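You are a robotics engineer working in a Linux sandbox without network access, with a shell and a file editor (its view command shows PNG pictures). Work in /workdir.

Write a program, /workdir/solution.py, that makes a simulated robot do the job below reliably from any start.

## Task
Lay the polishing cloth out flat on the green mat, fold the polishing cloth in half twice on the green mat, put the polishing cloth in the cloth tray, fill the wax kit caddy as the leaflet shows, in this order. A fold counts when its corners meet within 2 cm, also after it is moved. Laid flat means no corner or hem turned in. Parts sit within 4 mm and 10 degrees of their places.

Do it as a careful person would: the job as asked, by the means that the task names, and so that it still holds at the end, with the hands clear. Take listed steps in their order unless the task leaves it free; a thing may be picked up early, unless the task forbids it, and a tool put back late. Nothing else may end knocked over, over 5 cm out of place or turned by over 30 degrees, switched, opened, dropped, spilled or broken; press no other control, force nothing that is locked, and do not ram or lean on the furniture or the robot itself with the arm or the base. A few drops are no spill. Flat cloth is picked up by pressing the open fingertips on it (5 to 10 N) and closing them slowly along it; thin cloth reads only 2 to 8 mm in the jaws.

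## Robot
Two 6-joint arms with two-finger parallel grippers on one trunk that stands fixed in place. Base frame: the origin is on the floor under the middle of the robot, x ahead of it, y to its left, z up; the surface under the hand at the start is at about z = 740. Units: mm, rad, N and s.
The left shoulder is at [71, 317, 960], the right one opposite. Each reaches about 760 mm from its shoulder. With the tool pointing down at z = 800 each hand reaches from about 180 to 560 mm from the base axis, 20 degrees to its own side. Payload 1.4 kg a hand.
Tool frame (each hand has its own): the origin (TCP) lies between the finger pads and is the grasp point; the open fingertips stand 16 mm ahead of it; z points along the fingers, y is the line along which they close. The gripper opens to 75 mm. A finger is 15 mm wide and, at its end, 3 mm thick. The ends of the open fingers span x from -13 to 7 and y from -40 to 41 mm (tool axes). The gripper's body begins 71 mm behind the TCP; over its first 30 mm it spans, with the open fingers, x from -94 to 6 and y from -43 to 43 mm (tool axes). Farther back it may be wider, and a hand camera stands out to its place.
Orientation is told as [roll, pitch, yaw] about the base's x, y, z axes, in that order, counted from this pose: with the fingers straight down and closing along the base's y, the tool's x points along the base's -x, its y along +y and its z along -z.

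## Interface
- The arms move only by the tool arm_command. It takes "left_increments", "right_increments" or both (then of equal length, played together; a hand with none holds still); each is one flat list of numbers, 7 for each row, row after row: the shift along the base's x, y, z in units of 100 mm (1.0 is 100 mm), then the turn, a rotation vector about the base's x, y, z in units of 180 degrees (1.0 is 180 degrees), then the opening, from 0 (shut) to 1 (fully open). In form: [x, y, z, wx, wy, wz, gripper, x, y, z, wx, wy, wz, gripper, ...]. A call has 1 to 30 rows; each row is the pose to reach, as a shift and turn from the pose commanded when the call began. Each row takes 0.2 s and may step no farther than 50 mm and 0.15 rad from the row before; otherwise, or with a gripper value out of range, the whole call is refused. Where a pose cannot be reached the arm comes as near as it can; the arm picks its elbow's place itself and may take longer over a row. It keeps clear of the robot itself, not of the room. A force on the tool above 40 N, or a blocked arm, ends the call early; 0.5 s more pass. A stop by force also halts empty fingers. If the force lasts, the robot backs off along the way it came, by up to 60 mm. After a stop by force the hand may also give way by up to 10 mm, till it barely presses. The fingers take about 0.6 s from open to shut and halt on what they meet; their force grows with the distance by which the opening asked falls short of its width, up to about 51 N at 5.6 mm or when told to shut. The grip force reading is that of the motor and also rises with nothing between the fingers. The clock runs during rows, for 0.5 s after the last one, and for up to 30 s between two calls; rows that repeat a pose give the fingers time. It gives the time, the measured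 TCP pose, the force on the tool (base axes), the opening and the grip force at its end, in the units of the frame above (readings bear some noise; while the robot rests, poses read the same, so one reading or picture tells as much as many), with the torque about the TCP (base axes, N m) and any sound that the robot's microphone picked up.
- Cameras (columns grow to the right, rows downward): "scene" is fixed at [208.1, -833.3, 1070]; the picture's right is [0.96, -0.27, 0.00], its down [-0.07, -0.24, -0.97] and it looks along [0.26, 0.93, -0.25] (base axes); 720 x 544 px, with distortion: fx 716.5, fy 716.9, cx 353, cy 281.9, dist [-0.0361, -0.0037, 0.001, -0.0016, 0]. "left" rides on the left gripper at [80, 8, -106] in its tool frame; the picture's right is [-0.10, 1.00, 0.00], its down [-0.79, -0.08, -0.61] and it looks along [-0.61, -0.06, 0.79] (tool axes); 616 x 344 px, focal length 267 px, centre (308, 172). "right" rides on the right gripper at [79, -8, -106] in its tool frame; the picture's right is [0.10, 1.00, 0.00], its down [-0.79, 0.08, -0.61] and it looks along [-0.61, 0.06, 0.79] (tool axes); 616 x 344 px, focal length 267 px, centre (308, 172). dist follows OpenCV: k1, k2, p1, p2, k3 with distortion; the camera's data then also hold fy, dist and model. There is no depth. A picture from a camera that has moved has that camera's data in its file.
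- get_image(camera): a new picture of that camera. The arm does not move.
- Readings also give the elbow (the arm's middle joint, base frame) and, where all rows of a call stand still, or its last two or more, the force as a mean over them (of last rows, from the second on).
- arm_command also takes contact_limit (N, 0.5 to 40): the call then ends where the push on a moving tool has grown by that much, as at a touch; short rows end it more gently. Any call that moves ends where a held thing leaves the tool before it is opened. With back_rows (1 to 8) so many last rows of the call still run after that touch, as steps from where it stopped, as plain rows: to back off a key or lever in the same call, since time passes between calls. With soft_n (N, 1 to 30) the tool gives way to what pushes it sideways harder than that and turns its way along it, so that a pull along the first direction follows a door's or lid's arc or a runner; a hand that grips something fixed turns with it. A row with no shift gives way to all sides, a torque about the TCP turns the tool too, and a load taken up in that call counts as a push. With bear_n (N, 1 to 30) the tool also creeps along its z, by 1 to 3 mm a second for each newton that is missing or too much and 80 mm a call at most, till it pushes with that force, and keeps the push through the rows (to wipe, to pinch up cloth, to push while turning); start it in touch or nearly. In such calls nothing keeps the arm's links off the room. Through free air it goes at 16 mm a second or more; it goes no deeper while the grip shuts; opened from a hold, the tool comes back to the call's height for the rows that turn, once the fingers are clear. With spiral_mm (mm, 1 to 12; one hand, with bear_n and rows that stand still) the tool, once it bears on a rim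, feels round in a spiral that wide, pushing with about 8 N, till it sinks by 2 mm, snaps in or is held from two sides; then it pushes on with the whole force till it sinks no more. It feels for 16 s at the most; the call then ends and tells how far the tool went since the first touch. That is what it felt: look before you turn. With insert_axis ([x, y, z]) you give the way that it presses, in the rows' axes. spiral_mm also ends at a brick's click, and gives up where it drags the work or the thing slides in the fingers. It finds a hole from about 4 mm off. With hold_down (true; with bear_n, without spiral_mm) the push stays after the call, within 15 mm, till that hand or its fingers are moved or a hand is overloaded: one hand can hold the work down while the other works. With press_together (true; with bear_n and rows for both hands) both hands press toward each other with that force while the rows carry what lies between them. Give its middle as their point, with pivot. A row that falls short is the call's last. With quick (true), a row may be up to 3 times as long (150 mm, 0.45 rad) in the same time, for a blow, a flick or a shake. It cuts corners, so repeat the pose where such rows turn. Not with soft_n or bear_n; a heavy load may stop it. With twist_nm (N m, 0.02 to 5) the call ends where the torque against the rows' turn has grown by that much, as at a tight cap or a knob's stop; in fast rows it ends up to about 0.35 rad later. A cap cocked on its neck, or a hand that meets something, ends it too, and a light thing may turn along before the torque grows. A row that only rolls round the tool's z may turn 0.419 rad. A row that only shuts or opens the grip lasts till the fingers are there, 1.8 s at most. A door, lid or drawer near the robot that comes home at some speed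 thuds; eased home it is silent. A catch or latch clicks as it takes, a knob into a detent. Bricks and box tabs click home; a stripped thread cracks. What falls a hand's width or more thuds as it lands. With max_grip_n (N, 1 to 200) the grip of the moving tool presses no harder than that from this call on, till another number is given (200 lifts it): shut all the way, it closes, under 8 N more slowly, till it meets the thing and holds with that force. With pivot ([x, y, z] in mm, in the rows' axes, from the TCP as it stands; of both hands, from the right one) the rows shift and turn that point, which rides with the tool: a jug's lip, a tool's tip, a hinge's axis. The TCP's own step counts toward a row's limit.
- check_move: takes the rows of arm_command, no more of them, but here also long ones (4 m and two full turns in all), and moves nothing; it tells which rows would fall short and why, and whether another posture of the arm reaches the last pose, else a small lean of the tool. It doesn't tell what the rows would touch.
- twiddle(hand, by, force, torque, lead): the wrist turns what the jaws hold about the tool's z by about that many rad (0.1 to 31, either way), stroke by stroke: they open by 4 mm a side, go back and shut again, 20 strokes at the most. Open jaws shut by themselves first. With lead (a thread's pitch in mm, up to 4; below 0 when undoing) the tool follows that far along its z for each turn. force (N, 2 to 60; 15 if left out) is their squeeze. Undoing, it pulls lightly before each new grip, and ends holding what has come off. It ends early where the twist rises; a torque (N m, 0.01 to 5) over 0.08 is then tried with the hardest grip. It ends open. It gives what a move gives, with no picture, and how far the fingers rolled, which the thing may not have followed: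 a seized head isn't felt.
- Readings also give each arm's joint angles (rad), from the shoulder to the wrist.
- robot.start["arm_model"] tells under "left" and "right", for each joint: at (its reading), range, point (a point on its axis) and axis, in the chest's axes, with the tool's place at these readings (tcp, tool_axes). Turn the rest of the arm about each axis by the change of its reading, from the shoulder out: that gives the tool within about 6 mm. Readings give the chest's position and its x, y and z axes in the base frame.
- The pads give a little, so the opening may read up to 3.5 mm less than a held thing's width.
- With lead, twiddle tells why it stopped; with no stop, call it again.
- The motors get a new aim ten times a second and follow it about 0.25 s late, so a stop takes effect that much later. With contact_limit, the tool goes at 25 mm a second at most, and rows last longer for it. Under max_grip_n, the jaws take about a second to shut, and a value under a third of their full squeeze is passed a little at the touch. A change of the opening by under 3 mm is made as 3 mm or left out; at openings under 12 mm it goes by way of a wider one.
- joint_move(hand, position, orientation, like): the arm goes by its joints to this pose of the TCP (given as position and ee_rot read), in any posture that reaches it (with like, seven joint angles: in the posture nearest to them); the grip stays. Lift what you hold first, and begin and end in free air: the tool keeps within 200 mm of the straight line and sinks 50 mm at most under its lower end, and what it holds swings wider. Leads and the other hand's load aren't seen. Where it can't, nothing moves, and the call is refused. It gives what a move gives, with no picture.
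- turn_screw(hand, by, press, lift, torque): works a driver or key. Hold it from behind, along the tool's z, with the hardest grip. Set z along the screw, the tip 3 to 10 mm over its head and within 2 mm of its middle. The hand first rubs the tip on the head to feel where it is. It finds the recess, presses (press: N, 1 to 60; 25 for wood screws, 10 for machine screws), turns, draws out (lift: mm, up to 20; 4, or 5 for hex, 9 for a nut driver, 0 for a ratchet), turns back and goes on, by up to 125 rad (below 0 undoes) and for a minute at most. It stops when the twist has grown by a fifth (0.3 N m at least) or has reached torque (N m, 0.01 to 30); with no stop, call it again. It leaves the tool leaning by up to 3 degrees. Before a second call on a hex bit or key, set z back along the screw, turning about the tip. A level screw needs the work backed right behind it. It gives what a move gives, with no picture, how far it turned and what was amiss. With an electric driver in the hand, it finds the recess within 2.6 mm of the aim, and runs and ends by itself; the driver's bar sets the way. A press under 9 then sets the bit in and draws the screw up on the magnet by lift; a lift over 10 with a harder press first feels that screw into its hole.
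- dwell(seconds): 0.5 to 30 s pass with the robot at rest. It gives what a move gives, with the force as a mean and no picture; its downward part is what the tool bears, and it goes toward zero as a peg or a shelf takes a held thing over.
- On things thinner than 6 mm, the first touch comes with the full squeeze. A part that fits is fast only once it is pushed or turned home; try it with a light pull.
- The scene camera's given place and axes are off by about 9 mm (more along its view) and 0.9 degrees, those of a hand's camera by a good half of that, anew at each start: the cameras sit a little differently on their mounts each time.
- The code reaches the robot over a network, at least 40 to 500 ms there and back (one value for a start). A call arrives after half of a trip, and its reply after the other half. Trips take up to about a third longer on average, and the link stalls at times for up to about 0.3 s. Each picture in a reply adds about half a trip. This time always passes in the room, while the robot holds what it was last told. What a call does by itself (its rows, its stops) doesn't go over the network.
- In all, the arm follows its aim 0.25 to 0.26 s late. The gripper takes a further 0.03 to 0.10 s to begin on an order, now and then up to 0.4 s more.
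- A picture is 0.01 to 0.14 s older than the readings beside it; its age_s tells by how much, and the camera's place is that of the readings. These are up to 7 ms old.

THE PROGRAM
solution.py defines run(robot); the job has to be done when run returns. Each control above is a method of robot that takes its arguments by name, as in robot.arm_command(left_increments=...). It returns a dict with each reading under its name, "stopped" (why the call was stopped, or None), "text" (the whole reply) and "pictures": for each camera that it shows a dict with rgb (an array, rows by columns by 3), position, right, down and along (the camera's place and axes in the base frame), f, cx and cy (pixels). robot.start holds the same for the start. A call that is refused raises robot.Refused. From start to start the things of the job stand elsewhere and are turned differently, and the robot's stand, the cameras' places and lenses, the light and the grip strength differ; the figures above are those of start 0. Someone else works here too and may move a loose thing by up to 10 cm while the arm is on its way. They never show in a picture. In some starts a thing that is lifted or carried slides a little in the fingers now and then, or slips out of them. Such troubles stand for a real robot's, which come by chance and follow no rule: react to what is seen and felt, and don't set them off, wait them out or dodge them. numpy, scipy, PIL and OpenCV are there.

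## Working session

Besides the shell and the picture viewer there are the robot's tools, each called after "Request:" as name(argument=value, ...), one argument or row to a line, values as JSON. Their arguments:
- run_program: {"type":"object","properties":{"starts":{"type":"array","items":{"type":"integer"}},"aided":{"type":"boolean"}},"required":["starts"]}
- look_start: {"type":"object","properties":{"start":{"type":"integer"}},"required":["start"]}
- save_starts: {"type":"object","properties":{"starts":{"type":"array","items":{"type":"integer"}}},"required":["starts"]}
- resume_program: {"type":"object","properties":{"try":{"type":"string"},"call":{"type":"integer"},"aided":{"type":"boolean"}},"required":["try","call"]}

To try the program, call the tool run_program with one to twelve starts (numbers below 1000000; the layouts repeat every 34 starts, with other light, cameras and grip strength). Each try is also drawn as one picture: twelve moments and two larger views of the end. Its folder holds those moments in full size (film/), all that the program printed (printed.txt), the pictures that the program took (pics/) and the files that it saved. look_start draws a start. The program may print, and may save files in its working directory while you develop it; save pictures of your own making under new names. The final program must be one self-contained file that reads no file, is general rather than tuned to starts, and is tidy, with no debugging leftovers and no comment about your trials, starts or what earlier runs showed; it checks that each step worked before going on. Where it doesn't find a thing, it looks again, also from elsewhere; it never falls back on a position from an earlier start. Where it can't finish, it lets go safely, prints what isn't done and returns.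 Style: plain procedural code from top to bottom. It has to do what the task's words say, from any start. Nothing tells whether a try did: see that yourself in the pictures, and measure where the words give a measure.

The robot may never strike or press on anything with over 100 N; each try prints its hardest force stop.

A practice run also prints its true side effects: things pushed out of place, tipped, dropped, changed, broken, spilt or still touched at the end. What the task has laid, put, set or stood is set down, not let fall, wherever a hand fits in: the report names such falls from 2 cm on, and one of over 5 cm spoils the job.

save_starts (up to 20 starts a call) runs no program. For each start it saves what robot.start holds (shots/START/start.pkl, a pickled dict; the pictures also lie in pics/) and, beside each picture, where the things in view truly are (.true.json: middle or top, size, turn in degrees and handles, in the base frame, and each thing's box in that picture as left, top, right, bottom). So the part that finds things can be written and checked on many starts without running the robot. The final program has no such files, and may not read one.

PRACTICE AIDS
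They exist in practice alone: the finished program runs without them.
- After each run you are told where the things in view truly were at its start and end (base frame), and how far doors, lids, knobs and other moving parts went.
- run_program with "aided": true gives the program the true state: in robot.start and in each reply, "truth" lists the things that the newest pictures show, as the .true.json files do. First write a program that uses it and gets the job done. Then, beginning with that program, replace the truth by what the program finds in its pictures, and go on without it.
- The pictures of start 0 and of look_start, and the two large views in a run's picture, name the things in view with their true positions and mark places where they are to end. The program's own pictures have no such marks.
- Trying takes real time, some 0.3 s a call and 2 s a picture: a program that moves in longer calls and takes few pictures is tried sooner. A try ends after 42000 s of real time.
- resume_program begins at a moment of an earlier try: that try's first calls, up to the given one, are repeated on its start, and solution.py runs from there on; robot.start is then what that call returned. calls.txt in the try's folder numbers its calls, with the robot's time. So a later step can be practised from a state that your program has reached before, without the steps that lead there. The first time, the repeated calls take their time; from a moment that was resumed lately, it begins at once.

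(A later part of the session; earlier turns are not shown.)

```bash
cd /workdir; for s in 0 1 2 4 5 8 9 11 13 17 22 26; do echo "=== $s"; grep -E "DONE|TROUBLE|GIVEUP|DEPTH|CORNERS|TRUTH (laid|flat|brush|final|end|open|pull|again)|Traceback|Error" runs/021_start$s/log.txt | cut -c1-190 | head -24; done
```

```text
=== 0
 299.5  1998 DONE chain False
 312.0  2032 CORNERS [[-122, 51], [110, -210], [145, -193], [80, 188]] sides [349.  39. 387. 244.] [362. 399.] area 0.518
 312.0  2032 DEPTH 68.57257591532414 p
 312.0  2032 DONE p False
 318.4  2049 CORNERS [[-122, 51], [108, -210], [145, -193], [80, 188]] sides [348.  41. 386. 244.] [361. 399.] area 0.519
 318.4  2049 DEPTH 68.71823724232492 p
 318.4  2050 DONE p False
 324.6  2067 CORNERS [[-122, 50], [108, -210], [147, -189], [79, 188]] sides [347.  44. 383. 244.] [360. 400.] area 0.518
 324.6  2067 DEPTH 69.6811643788374 p
 324.6  2067 DONE p False
 330.9  2085 CORNERS [[-122, 51], [109, -210], [146, -193], [80, 188]] sides [348.  41. 386. 244.] [361. 399.] area 0.517
 330.9  2085 DEPTH 68.78101405328118 L
 375.0  2425 DONE L True
 384.0  2445 CORNERS [[40, 173], [40, -193], [164, -175], [171, 173]] sides [366. 126. 348. 131.] [369. 389.] area 0.460
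 384.0  2445 DEPTH 136.5123384733529 p
 411.4  2581 DONE p True
 424.5  2612 CORNERS [[36, 169], [23, -186], [160, -185], [170, 169]] sides [355. 137. 354. 134.] [375. 385.] area 0.468
 424.5  2612 DEPTH 138.78161755994734 p
 448.1  2703 DONE p True
 461.3  2740 CORNERS [[35, 166], [20, -183], [158, -186], [169, 170]] sides [350. 138. 356. 134.] [373. 383.] area 0.471
=== 1
 307.3  1919 DONE chain True
 317.4  1946 CORNERS [[-45, 184], [-64, -163], [147, -165], [153, 183]] sides [347. 210. 348. 198.] [399. 408.] area 0.667
 317.4  1946 DEPTH 202.4892380060201 p
 347.7  2090 DONE p True
 358.8  2118 CORNERS [[-90, 182], [-137, -161], [146, -166], [153, 183]] sides [347. 282. 349. 243.] [420. 450.] area 0.846
 358.8  2118 DEPTH 247.84433297865996 p
 388.0  2285 DONE p True
 399.7  2320 CORNERS [[-153, 176], [-163, -162], [134, -144], [93, 204]] sides [339. 297. 350. 248.] [430. 447.] area 0.868
 399.7  2320 DEPTH 253.5655009465449 p
 399.7  2320 CORNERS [[-153, 176], [-163, -162], [134, -144], [93, 204]] sides [339. 297. 350. 248.] [430. 447.] area 0.868
 399.7  2320 DEPTH 253.5655009465449 L
 486.5  2854 DONE L True
 496.5  2881 CORNERS [[44, 202], [50, -156], [189, -123], [122, 219]] sides [357. 142. 348.  80.] [355. 381.] area 0.426
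 496.5  2881 DEPTH 108.89426337048052 p
 530.4  3053 DONE p True
 542.6  3080 CORNERS [[-164, 129], [53, -150], [175, -136], [112, 212]] sides [354. 123. 354. 288.] [431. 366.] area 0.666
 542.6  3080 DEPTH 141.4996418535773 p
 542.6  3080 DONE p False
 551.0  3097 CORNERS [[-163, 130], [52, -150], [176, -136], [111, 212]] sides [353. 124. 354. 286.] [431. 366.] area 0.666
=== 2
 242.4  1517 DONE chain False
 427.4  2697 DONE chain False
 438.0  2727 CORNERS [[75, 102], [117, -155], [200, -85], [216, 112]] sides [260. 108. 197. 141.] [224. 284.] area 0.281
 438.0  2727 CORNERS [[75, 102], [117, -155], [200, -85], [216, 112]] sides [260. 108. 197. 141.] [224. 284.] area 0.281
=== 4
 213.5  1262 DONE chain False
 452.9  2861 DONE chain False
 463.4  2889 CORNERS [[89, 203], [119, -210], [151, -214], [102, 203]] sides [414.  32. 420.  13.] [422. 413.] area 0.263
 463.4  2889 CORNERS [[89, 203], [119, -210], [151, -214], [102, 203]] sides [414.  32. 420.  13.] [422. 413.] area 0.263
=== 5
 266.2  1816 DONE chain True
 276.8  1846 CORNERS [[-57, 166], [-64, -185], [151, -182], [155, 166]] sides [351. 215. 348. 211.] [405. 413.] area 0.717
 276.8  1846 DEPTH 215.64990777720539 p
 298.1  1956 DONE p True
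 309.6  1986 CORNERS [[-167, 165], [-98, -177], [144, -171], [126, 180]] sides [348. 243. 351. 293.] [458. 421.] area 0.876
 309.6  1986 DEPTH 253.44625033564017 p
 328.1  2073 DONE p True
 338.5  2100 CORNERS [[-125, 185], [-97, -169], [157, -171], [167, 183]] sides [356. 253. 354. 293.] [455. 440.] area 0.899
 338.5  2100 DEPTH 251.7017646393458 p
 358.6  2188 DONE p True
 370.1  2216 CORNERS [[-163, 184], [-104, -163], [145, -163], [133, 191]] sides [352. 249. 354. 296.] [463. 427.] area 0.890
 370.1  2216 DEPTH 257.0990849214171 L
 418.9  2593 DONE L True
 429.3  2622 CORNERS [[24, 160], [16, -198], [149, -210], [186, 138]] sides [358. 133. 350. 164.] [390. 377.] area 0.517
 429.3  2622 DEPTH 146.02388979553072 p
 451.7  2758 DONE p True
 464.1  2795 CORNERS [[-20, 161], [-140, -144], [149, -192], [141, 164]] sides [328. 293. 356. 161.] [390. 417.] area 0.717
 464.1  2795 DEPTH 169.20248771726148 p
 464.1  2795 DONE p False
 471.2  2818 CORNERS [[-20, 160], [-140, -144], [147, -194], [142, 163]] sides [328. 292. 357. 162.] [391. 417.] area 0.717
=== 8
 329.5  2188 DONE chain True
 342.7  2220 CORNERS [[-57, 185], [-31, -172], [133, -175], [153, 176]] sides [358. 164. 352. 210.] [407. 394.] area 0.643
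 342.7  2220 DEPTH 190.32943946718876 p
 373.5  2420 DONE p True
 395.1  2468 CORNERS [[-143, 187], [-159, -155], [133, -177], [154, 175]] sides [343. 293. 353. 297.] [457. 455.] area 0.930
 395.1  2468 DEPTH 272.21504307458525 p
 421.4  2608 DONE p True
 443.6  2661 CORNERS [[-163, 185], [-172, -155], [122, -175], [137, 176]] sides [340. 294. 351. 299.] [458. 453.] area 0.939
 443.6  2661 DEPTH 275.4845032029516 p
 443.6  2661 CORNERS [[-163, 185], [-172, -155], [122, -175], [137, 176]] sides [340. 294. 351. 299.] [458. 453.] area 0.939
 443.6  2661 DEPTH 275.4845032029516 L
 506.9  3122 DONE L True
 519.9  3147 CORNERS [[-1, 190], [2, -175], [175, -169], [182, 184]] sides [365. 174. 353. 183.] [399. 401.] area 0.611
 519.9  3147 DEPTH 184.5606785986773 p
 548.7  3295 DONE p True
 564.6  3325 CORNERS [[-4, 183], [-7, -167], [174, -170], [177, 187]] sides [350. 182. 357. 181.] [396. 399.] area 0.614
 564.6  3325 DEPTH 183.84359041049888 p
 594.9  3491 DONE p True
 606.2  3520 CORNERS [[-112, 183], [5, -151], [167, -117], [83, 225]] sides [355. 165. 352. 199.] [409. 384.] area 0.617
=== 9
 300.0  2137 DONE chain True
 312.3  2169 CORNERS [[-115, 168], [-99, -195], [158, -180], [135, 176]] sides [364. 257. 357. 250.] [442. 439.] area 0.851
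 312.3  2169 DEPTH 258.9017155294198 p
 337.2  2306 DONE p True
 352.6  2355 CORNERS [[-168, 150], [-143, -190], [115, -169], [84, 186]] sides [341. 259. 357. 254.] [427. 439.] area 0.844
 352.6  2355 DEPTH 254.06866275780285 p
 352.6  2355 CORNERS [[-168, 150], [-143, -190], [115, -169], [84, 186]] sides [341. 259. 357. 254.] [427. 439.] area 0.844
 352.6  2355 DEPTH 254.06866275780285 p
 352.6  2355 CORNERS [[-168, 150], [-143, -190], [115, -169], [84, 186]] sides [341. 259. 357. 254.] [427. 439.] area 0.844
 352.6  2355 DEPTH 254.06866275780285 L
 419.7  2878 DONE L True
 431.8  2913 CORNERS [[-66, 174], [-44, -167], [146, -161], [116, 184]] sides [341. 190. 346. 182.] [396. 385.] area 0.579
 431.8  2913 DEPTH 173.4501977458375 p
 457.9  3030 DONE p True
 467.4  3053 CORNERS [[-67, 173], [-45, -164], [150, -162], [118, 183]] sides [337. 195. 347. 185.] [399. 383.] area 0.579
 467.4  3053 DEPTH 172.40926871992815 p
 488.0  3132 DONE p True
 497.5  3153 CORNERS [[-68, 172], [-46, -163], [151, -162], [120, 183]] sides [336. 196. 347. 189.] [399. 384.] area 0.581
=== 11
 202.6  1238 DONE chain False
 375.7  2257 DONE chain False
 386.9  2288 CORNERS [[79, 229], [72, -220], [117, -194], [92, 220]] sides [449.  52. 415.  16.] [425. 441.] area 0.330
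 386.9  2288 CORNERS [[79, 229], [72, -220], [117, -194], [92, 220]] sides [449.  52. 415.  16.] [425. 441.] area 0.330
=== 13
 120.9   714 DONE chain False
 373.3  2494 DONE chain False
 383.0  2517 CORNERS [[-45, -119], [-56, -197], [163, -249], [215, -34]] sides [ 79. 225. 221. 274.] [246. 316.] area 0.366
 383.0  2517 CORNERS [[-45, -119], [-56, -197], [163, -249], [215, -34]] sides [ 79. 225. 221. 274.] [246. 316.] area 0.366
=== 17
 347.9  2442 DONE chain True
 361.4  2474 CORNERS [[-48, 176], [-57, -180], [145, -168], [152, 174]] sides [356. 203. 341. 199.] [394. 411.] area 0.671
 361.4  2474 DEPTH 205.0077204691789 p
 388.7  2636 DONE p True
 401.6  2667 CORNERS [[-123, 176], [-157, -173], [138, -174], [153, 173]] sides [351. 295. 348. 276.] [437. 465.] area 0.926
 401.6  2667 DEPTH 275.2604033106404 p
 426.2  2815 DONE p True
 447.1  2870 CORNERS [[-144, 177], [-172, -169], [127, -183], [154, 167]] sides [347. 299. 351. 298.] [451. 468.] area 0.952
 447.1  2870 DEPTH 279.82808827923117 p
 472.9  2985 DONE p True
 491.6  3023 CORNERS [[-142, 178], [-171, -168], [124, -185], [157, 163]] sides [348. 296. 350. 299.] [450. 467.] area 0.952
 491.6  3023 DEPTH 279.99469738982793 L
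 558.7  3393 DONE L True
 572.0  3427 CORNERS [[-9, 176], [-28, -182], [171, -175], [173, 173]] sides [358. 199. 348. 181.] [394. 408.] area 0.632
 572.0  3427 DEPTH 189.00172594925 p
 600.0  3534 DONE p True
 613.1  3564 CORNERS [[-19, 175], [-28, -180], [171, -174], [165, 177]] sides [355. 199. 352. 184.] [397. 406.] area 0.637
 613.1  3564 CORNERS [[-19, 175], [-28, -180], [171, -174], [165, 177]] sides [355. 199. 352. 184.] [397. 406.] area 0.637
=== 22
 300.6  1930 DONE chain True
 311.6  1960 CORNERS [[-120, 130], [-122, -214], [120, -217], [133, 131]] sides [343. 242. 349. 253.] [422. 430.] area 0.848
 311.6  1960 DEPTH 256.63973714185124 p
 334.2  2113 DONE p True
 348.4  2147 CORNERS [[-163, 144], [-175, -196], [82, -210], [91, 144]] sides [340. 257. 354. 254.] [430. 432.] area 0.831
 348.4  2147 DEPTH 244.6103853337685 p
 348.4  2147 CORNERS [[-163, 144], [-175, -196], [82, -210], [91, 144]] sides [340. 257. 354. 254.] [430. 432.] area 0.831
 348.4  2147 DEPTH 244.6103853337685 p
 348.4  2147 CORNERS [[-163, 144], [-175, -196], [82, -210], [91, 144]] sides [340. 257. 354. 254.] [430. 432.] area 0.831
 348.4  2147 DEPTH 244.6103853337685 L
 392.1  2462 DONE L True
 401.1  2486 CORNERS [[-30, 162], [-27, -184], [164, -192], [164, 161]] sides [345. 191. 353. 194.] [404. 393.] area 0.687
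 401.1  2486 DEPTH 207.99703690564783 p
 427.6  2597 DONE p True
 443.4  2636 CORNERS [[-44, 155], [-55, -181], [141, -200], [159, 156]] sides [336. 197. 357. 203.] [401. 399.] area 0.690
 443.4  2636 DEPTH 207.80297114821894 p
 467.6  2793 DONE p True
 480.0  2830 CORNERS [[-49, 154], [-155, -174], [29, -231], [138, 103]] sides [345. 193. 351. 193.] [393. 403.] area 0.646
=== 26
 149.2   896 DONE chain False
 438.0  2857 DONE chain True
 450.1  2895 CORNERS [[-129, 176], [-110, -170], [137, -137], [86, 204]] sides [347. 249. 344. 217.] [410. 422.] area 0.751
 450.1  2895 DEPTH 212.3382888737645 p
 483.8  3050 DONE p True
 496.8  3077 CORNERS [[-129, 175], [-100, -166], [158, -134], [118, 208]] sides [342. 260. 345. 250.] [422. 433.] area 0.813
 496.8  3077 DEPTH 243.32151460425365 p
 525.1  3207 DONE p True
 541.8  3250 CORNERS [[-146, 179], [-155, -156], [113, -164], [109, 190]] sides [335. 268. 354. 255.] [430. 435.] area 0.851
 541.8  3250 DEPTH 254.0178048898294 p
 572.2  3359 DONE p True
 583.9  3394 CORNERS [[-132, 182], [-146, -157], [126, -164], [120, 188]] sides [338. 273. 353. 252.] [432. 436.] area 0.854
 583.9  3394 DEPTH 256.5049954234079 L
 639.6  3750 DONE L True
 652.0  3781 CORNERS [[-30, 183], [-58, -172], [143, -172], [129, 180]] sides [356. 201. 353. 159.] [396. 398.] area 0.661
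 652.0  3781 CORNERS [[-30, 183], [-58, -172], [143, -172], [129, 180]] sides [356. 201. 353. 159.] [396. 398.] area 0.661
```

```bash
cd /workdir; cat src/p5_cloth.py; cat dev/e17.py
```

```text
# ---------------------------------------------------------------- pinching and laying the cloth

def pinch_options(hand, points, closing, changes, later=(), opening=RIDGE_OPENING, alone=False):
    """Ways to gather a ridge round a point, with the jaws closing along a bearing or changed from it; the best first.

    later lists where the hand is to go with the cloth and by how much it is to turn it till then.
    """
    index, flip, tilt = combinations(np.arange(len(changes)), [0, np.pi], np.arange(-40, 43, 4) * DEG)
    change, point = changes[index], np.broadcast_to(points, (len(changes), 2))[index]
    yaw = closing + change + flip - np.pi / 2
    axes = tool_turn(yaw, tilt)
    places = at_height(point, MAT_Z + 2.5) - apply(axes, np.c_[5.5 * np.clip(tilt * 20, -1, 1), 0 * tilt, 0 * tilt + TIP_AHEAD])
    q = np.array([motor_angles(hand, places + rise * UP, axes) for rise in (0, 45)])
    cost = 0.7 * np.abs(tilt) + np.abs(change) * (opening > 0) + 0.15 * np.abs(q[0, :, 5])
    for xy, turning in later:
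        cost += 1.5 / len(later) * np.maximum(np.abs(wrapped(yaw + turning - bearing(xy - SHOULDER[hand][:2]))) - 1.75, 0)
    usable = np.nonzero((slack(q).min(0) > 0.01) & (slack(q[0] + yielding(hand, q[0], -PINCH_PUSH * UP)) > -0.02))[0]
    gap = np.zeros(0)
    if len(usable):
        gap = clearance(hand, q[:, usable], opening + 8, ("arm",)).min(0)
        if OTHER[hand] in state["holding"] and not alone:
            gap = np.minimum(gap, arms_gap(hand, q[:, usable], state["goal"][OTHER[hand]]).min(0))
    cost[usable] += np.maximum(25 - gap, 0) / 25
    return [{"cost": cost[k], "point": point[k], "place": places[k], "axes": axes[k], "opening": opening, "yaw": yaw[k], "tilt": tilt[k],
             "change": change[k],  #DEV
             "q": q[0, k], "fingers": point[k] + np.outer([-opening / 2, opening / 2], heading(closing + change[k]))}
            for k in sorted(usable[gap > 6], key=lambda k: cost[k])]


def leeway(degrees):
    return np.arange(-degrees, degrees + 1, 7.5) * DEG


def best_pair(options, count=40):
    """The best pinches for both hands that leave a gap between the arms, and their cost; or None."""
    left, right = (options[hand][:count] for hand in HANDS)
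    if not left or not right:
        return None
    gap = arms_gap("left", np.array([plan["q"] for plan in left])[:, None], np.array([plan["q"] for plan in right]))
    cost = np.add.outer([plan["cost"] for plan in left], [plan["cost"] for plan in right]) + np.maximum(25 - gap, 0) / 25
    i, j = np.unravel_index(np.argmin(np.where(gap > 3, cost, np.inf)), cost.shape)
    return {"cost": cost[i, j], "plans": {"left": left[i], "right": right[j]}} if gap[i, j] > 3 else None


def hover(hand, plan):
    return travel(hand, motor_angles(hand, plan["place"] + 40 * UP, plan["axes"]), plan["opening"])


def press(plans, push, within=9.0):
    """Set the fingertips down on the cloth, and once more if they come to stand too far from their places."""
    for hand in sorted(plans, key=lambda name: name != near_hand()):
        plan = state["holding"][hand] = plans[hand]
        if length(goal_pose(hand)[0] - plan["place"]) > 45 and not hover(hand, plan):
            return False
    aims = {hand: plan["place"] for hand, plan in plans.items()}
    for _ in range(2):
        play({hand: line_rows(hand, state["goal"][hand], aim + 14 * UP, plans[hand]["axes"], 16) for hand, aim in aims.items()})
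        settle(aims, 1.5, 2)
        play({hand: motor_angles(hand, *straight(goal_pose(hand), (aim, plans[hand]["axes"]), 2)) for hand, aim in aims.items()},
             rest=2, push=push * np.array([0, 0.2, 0.6, 1]))
        misses = {hand: at_height(tool_pose(hand)[0] - plans[hand]["place"], 0) for hand in aims}
        aims = {hand: aims[hand] - 0.6 * miss for hand, miss in misses.items() if length(miss) > within}
        if not aims:
            break
    for hand in plans:  #DEV
        look(hand)["tag"] = "pinch"  #DEV
    return True


def gather(plans, push):
    """Close the pressing fingers slowly along the cloth, with a plan's shift if it has one. Gives the hands' last poses."""
    poses = {hand: (goal_pose(hand)[0] + plan.get("shift", 0), plan["axes"]) for hand, plan in plans.items()}
    for _ in range(3):
        counts = {hand: max(int(jaw_width(hand) / 3.9), 1) for hand in plans}
        if play({hand: motor_angles(hand, *straight(goal_pose(hand), poses[hand], count)) for hand, count in counts.items()},
                {hand: np.linspace(jaw_width(hand), 0, count + 1)[1:] for hand, count in counts.items()}, rest=2, push=push):
            break
    return poses


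def pinch(plans, lift=25.0, within=9.0, push=PINCH_PUSH):
    """Gather a ridge and lift it a little. Tells whether every hand holds cloth."""
    if not press(plans, push, within):
        return False
    play({hand: motor_angles(hand, place + np.outer([0, 0.4, 1], lift * UP), axes) for hand, (place, axes) in gather(plans, push).items()})
    for hand in list(plans) * state.get("detail", 0):  #DEV
        look(hand)["tag"] = "lifted"  #DEV
    log("PINCHED", [(hand, jaw_width(hand), int(plan["change"] / DEG), int(plan["yaw"] / DEG), int(plan["tilt"] / DEG)) for hand, plan in plans.items()])  #DEV
    return holds()


def slide_pressing(shifts, push):
    """Slide the pressing fingertips along the mat, making up for what friction holds them back, and ease off."""
    poses = {hand: goal_pose(hand) for hand in shifts}
    way = unit(sum(shifts.values()))
    aims = {hand: poses[hand][0] + at_height(shift, 0) for hand, shift in shifts.items()}
    ends, count = dict(aims), int(max(length(shift) for shift in shifts.values()) / 9) + 2
    for _ in range(3):
        rows = {hand: motor_angles(hand, *straight(goal_pose(hand), (aim, poses[hand][1]), count)) for hand, aim in aims.items()}
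        if min(slack(q).min() for q in rows.values()) < 0 or not play(rows, push=push, drag=0.45 * way):
            break
        short = {hand: np.clip((end - tool_pose(hand)[0])[:2] @ way, 0, 12) for hand, end in ends.items()}
        aims, count = {hand: aim + at_height(short[hand] * way, 0) for hand, aim in aims.items()}, 2
        if max(short.values()) < 4:
            break
    for hand in shifts:  #DEV
        look(hand)["tag"] = "slid"  #DEV
    play({hand: read_angles(hand) for hand in shifts}, rest=1, push=0.3 * push)


def holds():
    return all(jaw_width(hand) > 0.6 for hand in state["holding"])


def let_go(hands=HANDS, opening=40.0, ignore=()):
    """Open those of the hands that hold the cloth and draw them up."""
    hands = [hand for hand in hands if hand in state["holding"]]
    if not hands:
        return
    if any(state["grip"][hand] < opening for hand in hands):
        play({}, {hand: opening * np.array([0.3, 0.6, 1]) for hand in hands})
    for hand in hands * state.get("detail", 0):  #DEV
        look(hand)["tag"] = "opened"  #DEV
    carry({hand: [goal_pose(hand)[0] + 75 * UP] for hand in hands}, 20, ignore=ignore)
    for hand in hands:
        del state["holding"][hand]


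def mat_way(angle):
    return heading(errors_of("mat")[2] + angle)


def laying_stops(ends, axes, way, hang, drag, finish=((45, 30), (9, 26), (0, 5))):
    """The hands' points for laying a hanging cloth down along a way, shifted along it where reach demands.

    The lower hem touches down while gliding, so that it trails and does not roll under.
    """
    stops, shifts = [], []
    for behind, height in ((hang + drag, hang + 35), (hang + drag, hang + 10), (hang + drag / 2, hang - 13),
                           (hang / 2 + drag / 2, hang / 2 + 10), *finish):
        points = {hand: at_height(end - behind * way, MAT_Z + TIP_AHEAD + height) for hand, end in ends.items()}
        beyond = np.maximum(to_local("mat", np.array(list(points.values()))).max(0) - MAT_HALF - 5, 0)
        points = {hand: point - turn(2, errors_of("mat")[2]) @ at_height(beyond, 0) for hand, point in points.items()}
        shifts.append(within_reach(points, axes, way) or 0.0)
        stops.append({hand: point + shifts[-1] * at_height(way, 0) for hand, point in points.items()})
    log("shifts", shifts)  #DEV
    return stops


def lift_and_lay(stops, axes):
    """Lift the pinched cloth till it hangs free and lay it down through the stops. Tells whether it is still held."""
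    top = stops[0]
    rise = {hand: at_height(0.6 * goal_pose(hand)[0] + 0.4 * top[hand], 0.3 * goal_pose(hand)[0][2] + 0.7 * top[hand][2]) for hand in top}
    carry({hand: [rise[hand], top[hand]] for hand in top}, 30, axes)
    state.get("detail", 0) and cloth_truth("hanging")  #DEV
    laid = carry({hand: [stop[hand] for stop in stops[1:]] for hand in top}, 22, axes)
    cloth_truth("held")  #DEV
    for hand in list(top) * state.get("detail", 0):  #DEV
        look(hand)["tag"] = "held"  #DEV
    return laid and holds()


def brush(points, shifts):
    """Press the shut fingers of both hands on points of the cloth and slide them. Tells whether that was in reach."""
    options = {}
    for hand in HANDS:
        plans = pinch_options(hand, points[hand], 0.0, leeway(90)[::2], opening=0.0)
        if not plans:
            return False
        beyond = at_height(shifts[hand] + 5 * unit(shifts[hand]), 0)
        ends = motor_angles(hand, np.array([plan["place"] for plan in plans]) + beyond, np.array([plan["axes"] for plan in plans]))
        gaps = clearance(hand, ends, 8.0, ("arm",))
        options[hand] = sorted((dict(plan, cost=plan["cost"] + 2 * abs(plan["tilt"]) + max(25 - gap, 0) / 25) for plan, end, gap in zip(plans, ends, gaps)
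                                if slack(end) > 0.01 and gap > 10 and abs(plan["tilt"]) < 30 * DEG), key=lambda plan: plan["cost"])
    pair = best_pair(options)
    if pair is None:
        return False
    log("ACT brush", [to_local("mat", point) for point in points.values()], shifts, [(int(plan["yaw"] / DEG), int(plan["tilt"] / DEG)) for plan in pair["plans"].values()])  #DEV
    if press(pair["plans"], BRUSH_PUSH, 5.0):
        slide_pressing(shifts, BRUSH_PUSH)
    let_go(opening=0.0)
    return True


# ---------------------------------------------------------------- spreading the cloth

def flaw(tip):
    """How unlike a true corner of the cloth a tip looks."""
    return max(0, tip["angle"] - 95 * DEG) / (12 * DEG) + max(0, 85 * DEG - tip["angle"]) / (30 * DEG) + min(tip["crooked"], 5) / 4


def later_turns(course, toward):
    return [(xy, facing - toward[name]) for name, (xy, facing) in course.items()]


def tail_options(hand, tip, course, deeper):
    """Ridges that lead into a gathered tip of the cloth.

    course tells, for each coming lay, where the hand is to go and to which bearing the cloth is to stretch from it.
    """
    toward = {"tail": bearing(-tip["out"])}
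    return [dict(plan, toward=toward) for plan in pinch_options(hand, tip["xy"] - (TIP_INSET + deeper) * tip["out"],
                                                                toward["tail"] + np.pi / 2, leeway(90), later_turns(course, toward))]


def corner_options(hand, tip, guide, course, deeper):
    """Ridges along the long hem, which leaves the corner more nearly along guide, with both fingertips just inside."""
    hem, edge = tip["sides"][np.argsort(-tip["sides"] @ guide)]
    inward = unit([edge - (edge @ hem) * hem, hem - (edge @ hem) * edge])
    closing, changes = bearing(inward[0]), leeway(90)
    toward = {"hem": bearing(hem), "diagonal": bearing(2 * hem + edge)}
    depths = (FLAP + deeper, EDGE + deeper) + RIDGE_OPENING / 2 * np.abs(heading(closing + changes) @ inward.T)
    plans = pinch_options(hand, tip["xy"] + depths @ np.linalg.inv(inward).T, closing, changes, later_turns(course, toward))
    return [dict(plan, toward=toward, lost=np.max((plan["fingers"] - tip["xy"]) @ np.array([hem, edge]).T, 0)) for plan in plans]


def take_tip(hand, tips, options):
    """Pinch the first of the tips that is in reach; after a miss look again and go further inside. Tells whether that worked."""
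    for deeper in (0.0, 5.0, 10.0):
        for tip in tips:
            plans = options(tip, deeper)
            if plans:
                break
        else:
            return False
        log("ACT take", hand, to_local("mat", tip["xy"]))  #DEV
        if pinch({hand: plans[0]}):
            return True
        let_go([hand])
        if not holds():
            return False
        tips = sorted(survey(hand, tip["xy"], 90, 300)[1], key=lambda other: 15 * flaw(other) + length(other["xy"] - tip["xy"]))
    return False


def course_of(name, middle, way, span):
    """For each hand its end of a span that lies across a way, and the bearing from there to the other hand."""
    line = across(way) * np.sign(way @ mat_way(0))
    return {hand: {name: (middle + sign * span / 2 * line, bearing(-sign * line))} for hand, sign in zip(HANDS, (1, -1))}


def lay(courses, way, hang, drag, **finish):
    """Hang the cloth from the hands, turn it as their courses tell, and lay it down along a way."""
    ends, axes = {}, {}
    for hand, course in courses.items():
        grip = state["holding"][hand]
        (ends[hand], turning), = later_turns(course, grip["toward"])
        axes[hand] = tool_turn(grip["yaw"] + turning)
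    log("LAY", [to_local("mat", end) for end in ends.values()])  #DEV
    return lift_and_lay(laying_stops(ends, axes, way, hang, drag, **finish), axes)


def near_x(least):
    """The mat's x nearest to the robot at which a hand can still pinch."""
    return max(least, 265 - errors_of("mat")[0])


def triangle_place(depth):
    """Where the middle of the fold is to lie, and the way to lay it, so that both hands reach peaks that deep behind it."""
    y = errors_of("mat")[1]
    way = mat_way(np.sign(y) * np.interp(abs(y), (50, 250), (0, 25 * DEG)))
    return from_local("mat", (near_x(-135), -np.sign(y) * np.interp(abs(y), (50, 250), (0, 85)))) + depth * way, way


def draw_out(outline, tips):
    """Drag the cloth by one tip after the other, till it hangs by a corner and trails the opposite one; take that too.

    Gives the length between the two hands, or None.
    """
    near = near_hand()
    far, side = OTHER[near], 1 if near == "left" else -1
    tail = from_local("mat", (near_x(-115), -side * np.interp(side * errors_of("mat")[1], (0, 150), (135, 165))))
    way = unit(from_local("mat", (110, side * 195)) - tail)
    end = tail + 425 * way
    course = {"tail": (end, bearing(-way))}
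    tips = sorted(tips, key=lambda tip: 40 * flaw(tip) - length(tip["xy"] - outline.mean(0)))
    for least in (420, 385, 385, 385):
        park(far)
        if not (take_tip(near, tips, lambda tip, deeper: tail_options(near, tip, course, deeper)) and lay({near: course}, way, 425, 45)):
            return None
        held = tool_pose(near)[0][:2]
        tips = sorted(survey(far, tail + 60 * way, 150, 320)[1], key=lambda tip: 10 * flaw(tip) - length(tip["xy"] - held))
        log("TAIL", [int(length(tip["xy"] - held)) for tip in tips])  #DEV
        if tips and length(tips[0]["xy"] - held) > least:
            later = course_of("tail", *triangle_place(230), 410)[far]
            taken = take_tip(far, tips[:1], lambda tip, deeper: tail_options(far, tip, later, deeper))
            return min(length(state["holding"][far]["point"] - held) + 20, DIAGONAL - 2 * TIP_INSET + 6) if taken else None
        let_go()
    return None


def peaks_among(tips, middle, way):
    """The tips that can be the free corners of a cloth folded along a diagonal, the best first."""
    peaks = [tip for tip in tips if (middle - tip["xy"]) @ way > 130 and abs((tip["xy"] - middle) @ across(way)) < 170]
    return sorted(peaks, key=lambda tip: 20 * flaw(tip) + (tip["xy"] - middle) @ way)


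def take_peaks(middle, way, courses):
    """Take both free corners of the folded triangle, the upper one first. Gives the hand that has that one, or None."""
    spot = middle - 200 * way
    park(OTHER[near_hand()])
    _, tips, views = survey(near_hand(), spot, 150, 300)
    peaks = sorted(peaks_among(tips, middle, way)[:2], key=lambda tip: -tip["xy"] @ across(way))
    guides = {"left": -across(way), "right": across(way)}
    if len(peaks) == 2:
        traces = [hem_trace(views, tip, tip["sides"][np.argmax(tip["sides"] @ guides[hand])]) for hand, tip in zip(HANDS, peaks)]
        log("TRACES", np.array(traces) * 1000)  #DEV
        upper = "right" if traces[1] > 1.3 * traces[0] else "left"
        peaks = [peaks[HANDS.index(upper)]]
    elif peaks:
        upper = "left" if (peaks[0]["xy"] - middle) @ across(way) > 0 else "right"
    else:
        return None
    lower = OTHER[upper]
    park(lower)
    if not take_tip(upper, peaks, lambda tip, deeper: corner_options(upper, tip, guides[upper], {"diagonal": courses[upper]["diagonal"]}, deeper)):
        return None
    grip = state["holding"][upper]
    depth = (middle - grip["point"]) @ way
    over = [at_height(grip["point"] + share * depth * way - aside * guides[upper], MAT_Z + rise * depth)
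            for share, rise, aside in ((0.25, 0.62, 0), (0.7, 0.97, 8), (1.25, 1.0, 15))]
    carry({upper: over}, 25, {upper: tool_turn(grip["yaw"] + 0.5 * wrapped(courses[upper]["diagonal"][1] - grip["toward"]["diagonal"]))})
    peaks = peaks_among(survey(lower, spot - 42 * guides[lower], 110, 300)[1], middle, way)
    return upper if take_tip(lower, peaks, lambda tip, deeper: corner_options(lower, tip, guides[lower], courses[lower], deeper)) else None


def nearest_hem():
    """The mat's x nearest to the robot at which the flat cloth may begin."""
    return max(225 - errors_of("mat")[0], 3 - MAT_HALF[0])


def hem_courses(span=LONG - 20, flap=37.0):
    x = np.clip(nearest_hem(), -155, -130) + 1.5 * flap + 18
    return course_of("hem", from_local("mat", (x, np.clip(-errors_of("mat")[1] / 10, -12, 12))), -mat_way(0), span)


def lay_by_hem(flap=37.0):
    """Lay the cloth toward the robot by the ends of a long hem, of which a flap hangs beyond the fingers.

    The hands back up as they come down, so that the flap falls outward; then they draw the cloth taut along the mat.
    """
    span = LONG + 4 - sum(grip["lost"][0] for grip in state["holding"].values())
    rise, back = flap + state["rise"], flap + state["back"]
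    finish = ((0, rise), (10, rise - 18), (back, 4)) + ((-state["onward"], 3),) * (state["onward"] > 0)
    state["detail"] = 1  #DEV
    return lay(hem_courses(span, flap), -mat_way(0), SHORT - flap - 24, 70, finish=finish)


def open_up(outline, tips):
    """Find the corners of a crumpled cloth, and lay it down by a long hem. Tells whether that worked.

    Dragged by a corner the cloth trails the opposite one. Laid by these two it shows the other two as peaks,
    and laid by those it shows the first two again, now unfolded; one of each pair makes a long hem.
    """
    span = draw_out(outline, tips)
    middle, way = triangle_place(230)
    if not (span and lay(course_of("tail", middle, way, span), way, 225, 70)):
        return False
    middle = (tool_pose("left")[0] + tool_pose("right")[0])[:2] / 2
    let_go()
    second = triangle_place(215)
    courses = {hand: {**course_of("diagonal", *second, 375)[hand], **hem_courses()[hand]} for hand in HANDS}
    free = take_peaks(middle, way, courses)
    if not free:
        return False
    span = 4 + length((LONG, SHORT) - sum(grip["lost"] for grip in state["holding"].values()))
    if not lay(course_of("diagonal", *second, span), way, 215, 70):
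        return False
    middle = (tool_pose("left")[0] + tool_pose("right")[0])[:2] / 2
    guide = across(way) * (1 if free == "right" else -1)
    let_go([free])
    spot = middle - 214 * way - 90 * guide
    peaks = [tip for tip in peaks_among(survey(free, spot + 20 * way, 110, 300)[1], middle, way) if (tip["xy"] - middle) @ guide < 0]
    return take_tip(free, peaks, lambda tip, deeper: corner_options(free, tip, guide, hem_courses()[free], deeper)) and lay_by_hem()


def corners_of(outline):
    """The outline's outermost points: near left, near right, far right and far left."""
    corners = fit_rectangle(outline)
    ahead = frame_of(outline)[1]
    return np.array([outline[np.argmax(outline @ (x * ahead + y * across(ahead)))] for x, y in ((-1, 1), (-1, -1), (1, -1), (1, 1))])


def lies_flat(outline):
    corners = corners_of(outline)
    sides, diagonals = length(np.roll(corners, -1, 0) - corners), length(corners[:2] - corners[2:])
    log("CORNERS", to_local("mat", corners).round().astype(int).tolist(), "sides", sides.round(), diagonals.round(), "area %.3f" % (area_of(outline) / (LONG * SHORT)))  #DEV
    return (np.all(sides > (LONG - 16, SHORT - 13, LONG - 16, SHORT - 13)) and diagonals.min() > DIAGONAL - 19
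            and area_of(outline) > 0.955 * LONG * SHORT and np.all(np.abs(to_local("mat", corners)) < MAT_HALF + 5))


def depth_of(outline):
    """The least depth of a nearly flat cloth from its near to its far hem."""
    middle, ahead = frame_of(outline)
    return min(length(border(outline, point, ahead) - border(outline, point, -ahead)) for point in middle + np.outer([-130, 0, 130], across(ahead)))


def pull_taut(outline):
    """Slide the near corners outward till the cloth is taut and on the mat; where there is no room for that, the far ones.

    Tells whether that was in reach.
    """
    corners, ahead = corners_of(outline), frame_of(outline)[1]
    local = to_local("mat", corners)
    missing = SHORT - np.minimum((corners[[3, 2]] - corners[:2]) @ ahead, depth_of(outline) + 8)
    room = local[:2, 0] - nearest_hem()
    aside = np.clip(0, -MAT_HALF[1] + 6 - local[:, 1].min(), MAT_HALF[1] - 6 - local[:, 1].max())
    if np.min(room - missing) > -4:
        way, ends, shifts = -1, corners[:2], np.minimum(missing + max(local[2:, 0].max() - MAT_HALF[0] + 8, 14), room + 3)
    else:
        way, ends, shifts = 1, corners[[3, 2]], np.full(2, np.max(missing - room) + 8)
    return brush({hand: point_inside(outline, corner - 15 * way * ahead - 22 * sign * across(ahead), 14) for hand, corner, sign in zip(HANDS, ends, (1, -1))},
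                 {hand: way * shift * ahead + (aside + sign * 4) * across(ahead) for hand, shift, sign in zip(HANDS, shifts, (1, -1))})


def lay_again(outline, tips):
    """Take a nearly flat cloth by its near corners and lay it afresh. Tells whether that worked."""
    ahead = frame_of(outline)[1]
    for hand, corner, guide in zip(HANDS, corners_of(outline), (-across(ahead), across(ahead))):
        near = [tip for tip in tips if length(tip["xy"] - corner) < 45] or [{"xy": corner, "sides": np.array([guide, ahead])}]
        if not take_tip(hand, near, lambda tip, deeper: corner_options(hand, tip, guide, hem_courses()[hand], deeper)):
            return False
    return lay_by_hem(37.0 + np.clip(SHORT - depth_of(outline), 0, 50))


STARTS = [0, 1, 2, 4, 5, 8, 9, 11, 13, 17, 22, 26]


def params(k):
    state.update({"rise": (20, 33)[k % 2], "back": (8, 23)[k % 2], "onward": (0, 25)[k // 2 % 2], "topple": k % 2,
                  "stages": (((8, 45, 17, 4.5), (25, 80, 17, 4.5), (8, 80, 10, 0.6)), ((25, 55, 17, 4.5), (55, 85, 17, 4.5), (8, 85, 10, 0.6)),
                             ((50, 65, 17, 4.5), (10, 90, 17, 4.5), (8, 90, 10, 0.6)))[k % 3],
                  "scoops": (((30, 24, 5.0, 0), (42, 10, 8.0, 24)), ((42, 10, 8.0, 24), (30, 24, 5.0, 0)))[k // 3 % 2], "stow lift": (80, 110)[k // 6]})


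def attempt(name, step, *arguments):
    try:
        done = step(*arguments)
    except GiveUp as e:
        log("TROUBLE", e)
        done = False
    let_go()
    log("DONE", name, done)
    return done


def late(seconds):
    return time.time() - state["t0"] > seconds


def run(robot):
    wake(robot)
    try:
        calibrate()
        true_room()
        state["floor"] = 870
        params(STARTS.index(layout()))
        log("layout", layout(), "PARAMS", [state[key] for key in ("rise", "back", "onward", "topple", "stages", "scoops", "stow lift")])
        for n in range(4):
            state["detail"] = 0
            if attempt("chain", open_up, *survey_cloth()) or late(1700):
                break
        outline, tips = survey_cloth()
        for act in "pppLpp":
            if lies_flat(outline) or area_of(outline) < 0.4 * LONG * SHORT or late(3500):
                break
            log("DEPTH", depth_of(outline), act)
            before = depth_of(outline), to_local("mat", corners_of(outline))[:, 0]
            if act == "p" and state.get("stuck"):
                continue
            attempt(act, lay_again, outline, tips) if act == "L" else attempt(act, pull_taut, outline)
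            outline, tips = survey_cloth()
            state["stuck"] = act == "p" and depth_of(outline) < before[0] + 6 and np.all(to_local("mat", corners_of(outline))[:, 0] < before[1] - 6)
        log("FLAT" if lies_flat(outline) else "NOT FLAT")
        if area_of(outline) > 0.82 * LONG * SHORT:
            place, way = strip_place()
            attempt("fold1", fold_lengthwise, outline, place, way)
            outline, tips = survey_cloth()
            lies_flat(outline)
            if area_of(outline) > 0.65 * LONG * SHORT:
                return
            attempt("fold2", fold_crosswise, outline, way)
            outline, tips = survey_cloth()
            lies_flat(outline)
            if area_of(outline) > 0.36 * LONG * SHORT or "fold way" not in state:
                return
            attempt("stow", stow, outline)
            spot = at_height(from_local("mat", (0, -355)), MAT_Z)
            look_from("right", spot + 130 * np.array([[1, 1, 0], [1, -1, 0], [-1, 1, 0], [-1, -1, 0]]), spot + (-30, 0, 300), FULL_OPENING)["tag"] = "tray"
            cloth_truth("end", ("right", "scene"))
    except Exception as e:
        import traceback
        log("GIVEUP", traceback.format_exc())
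    finally:
        dump()
```

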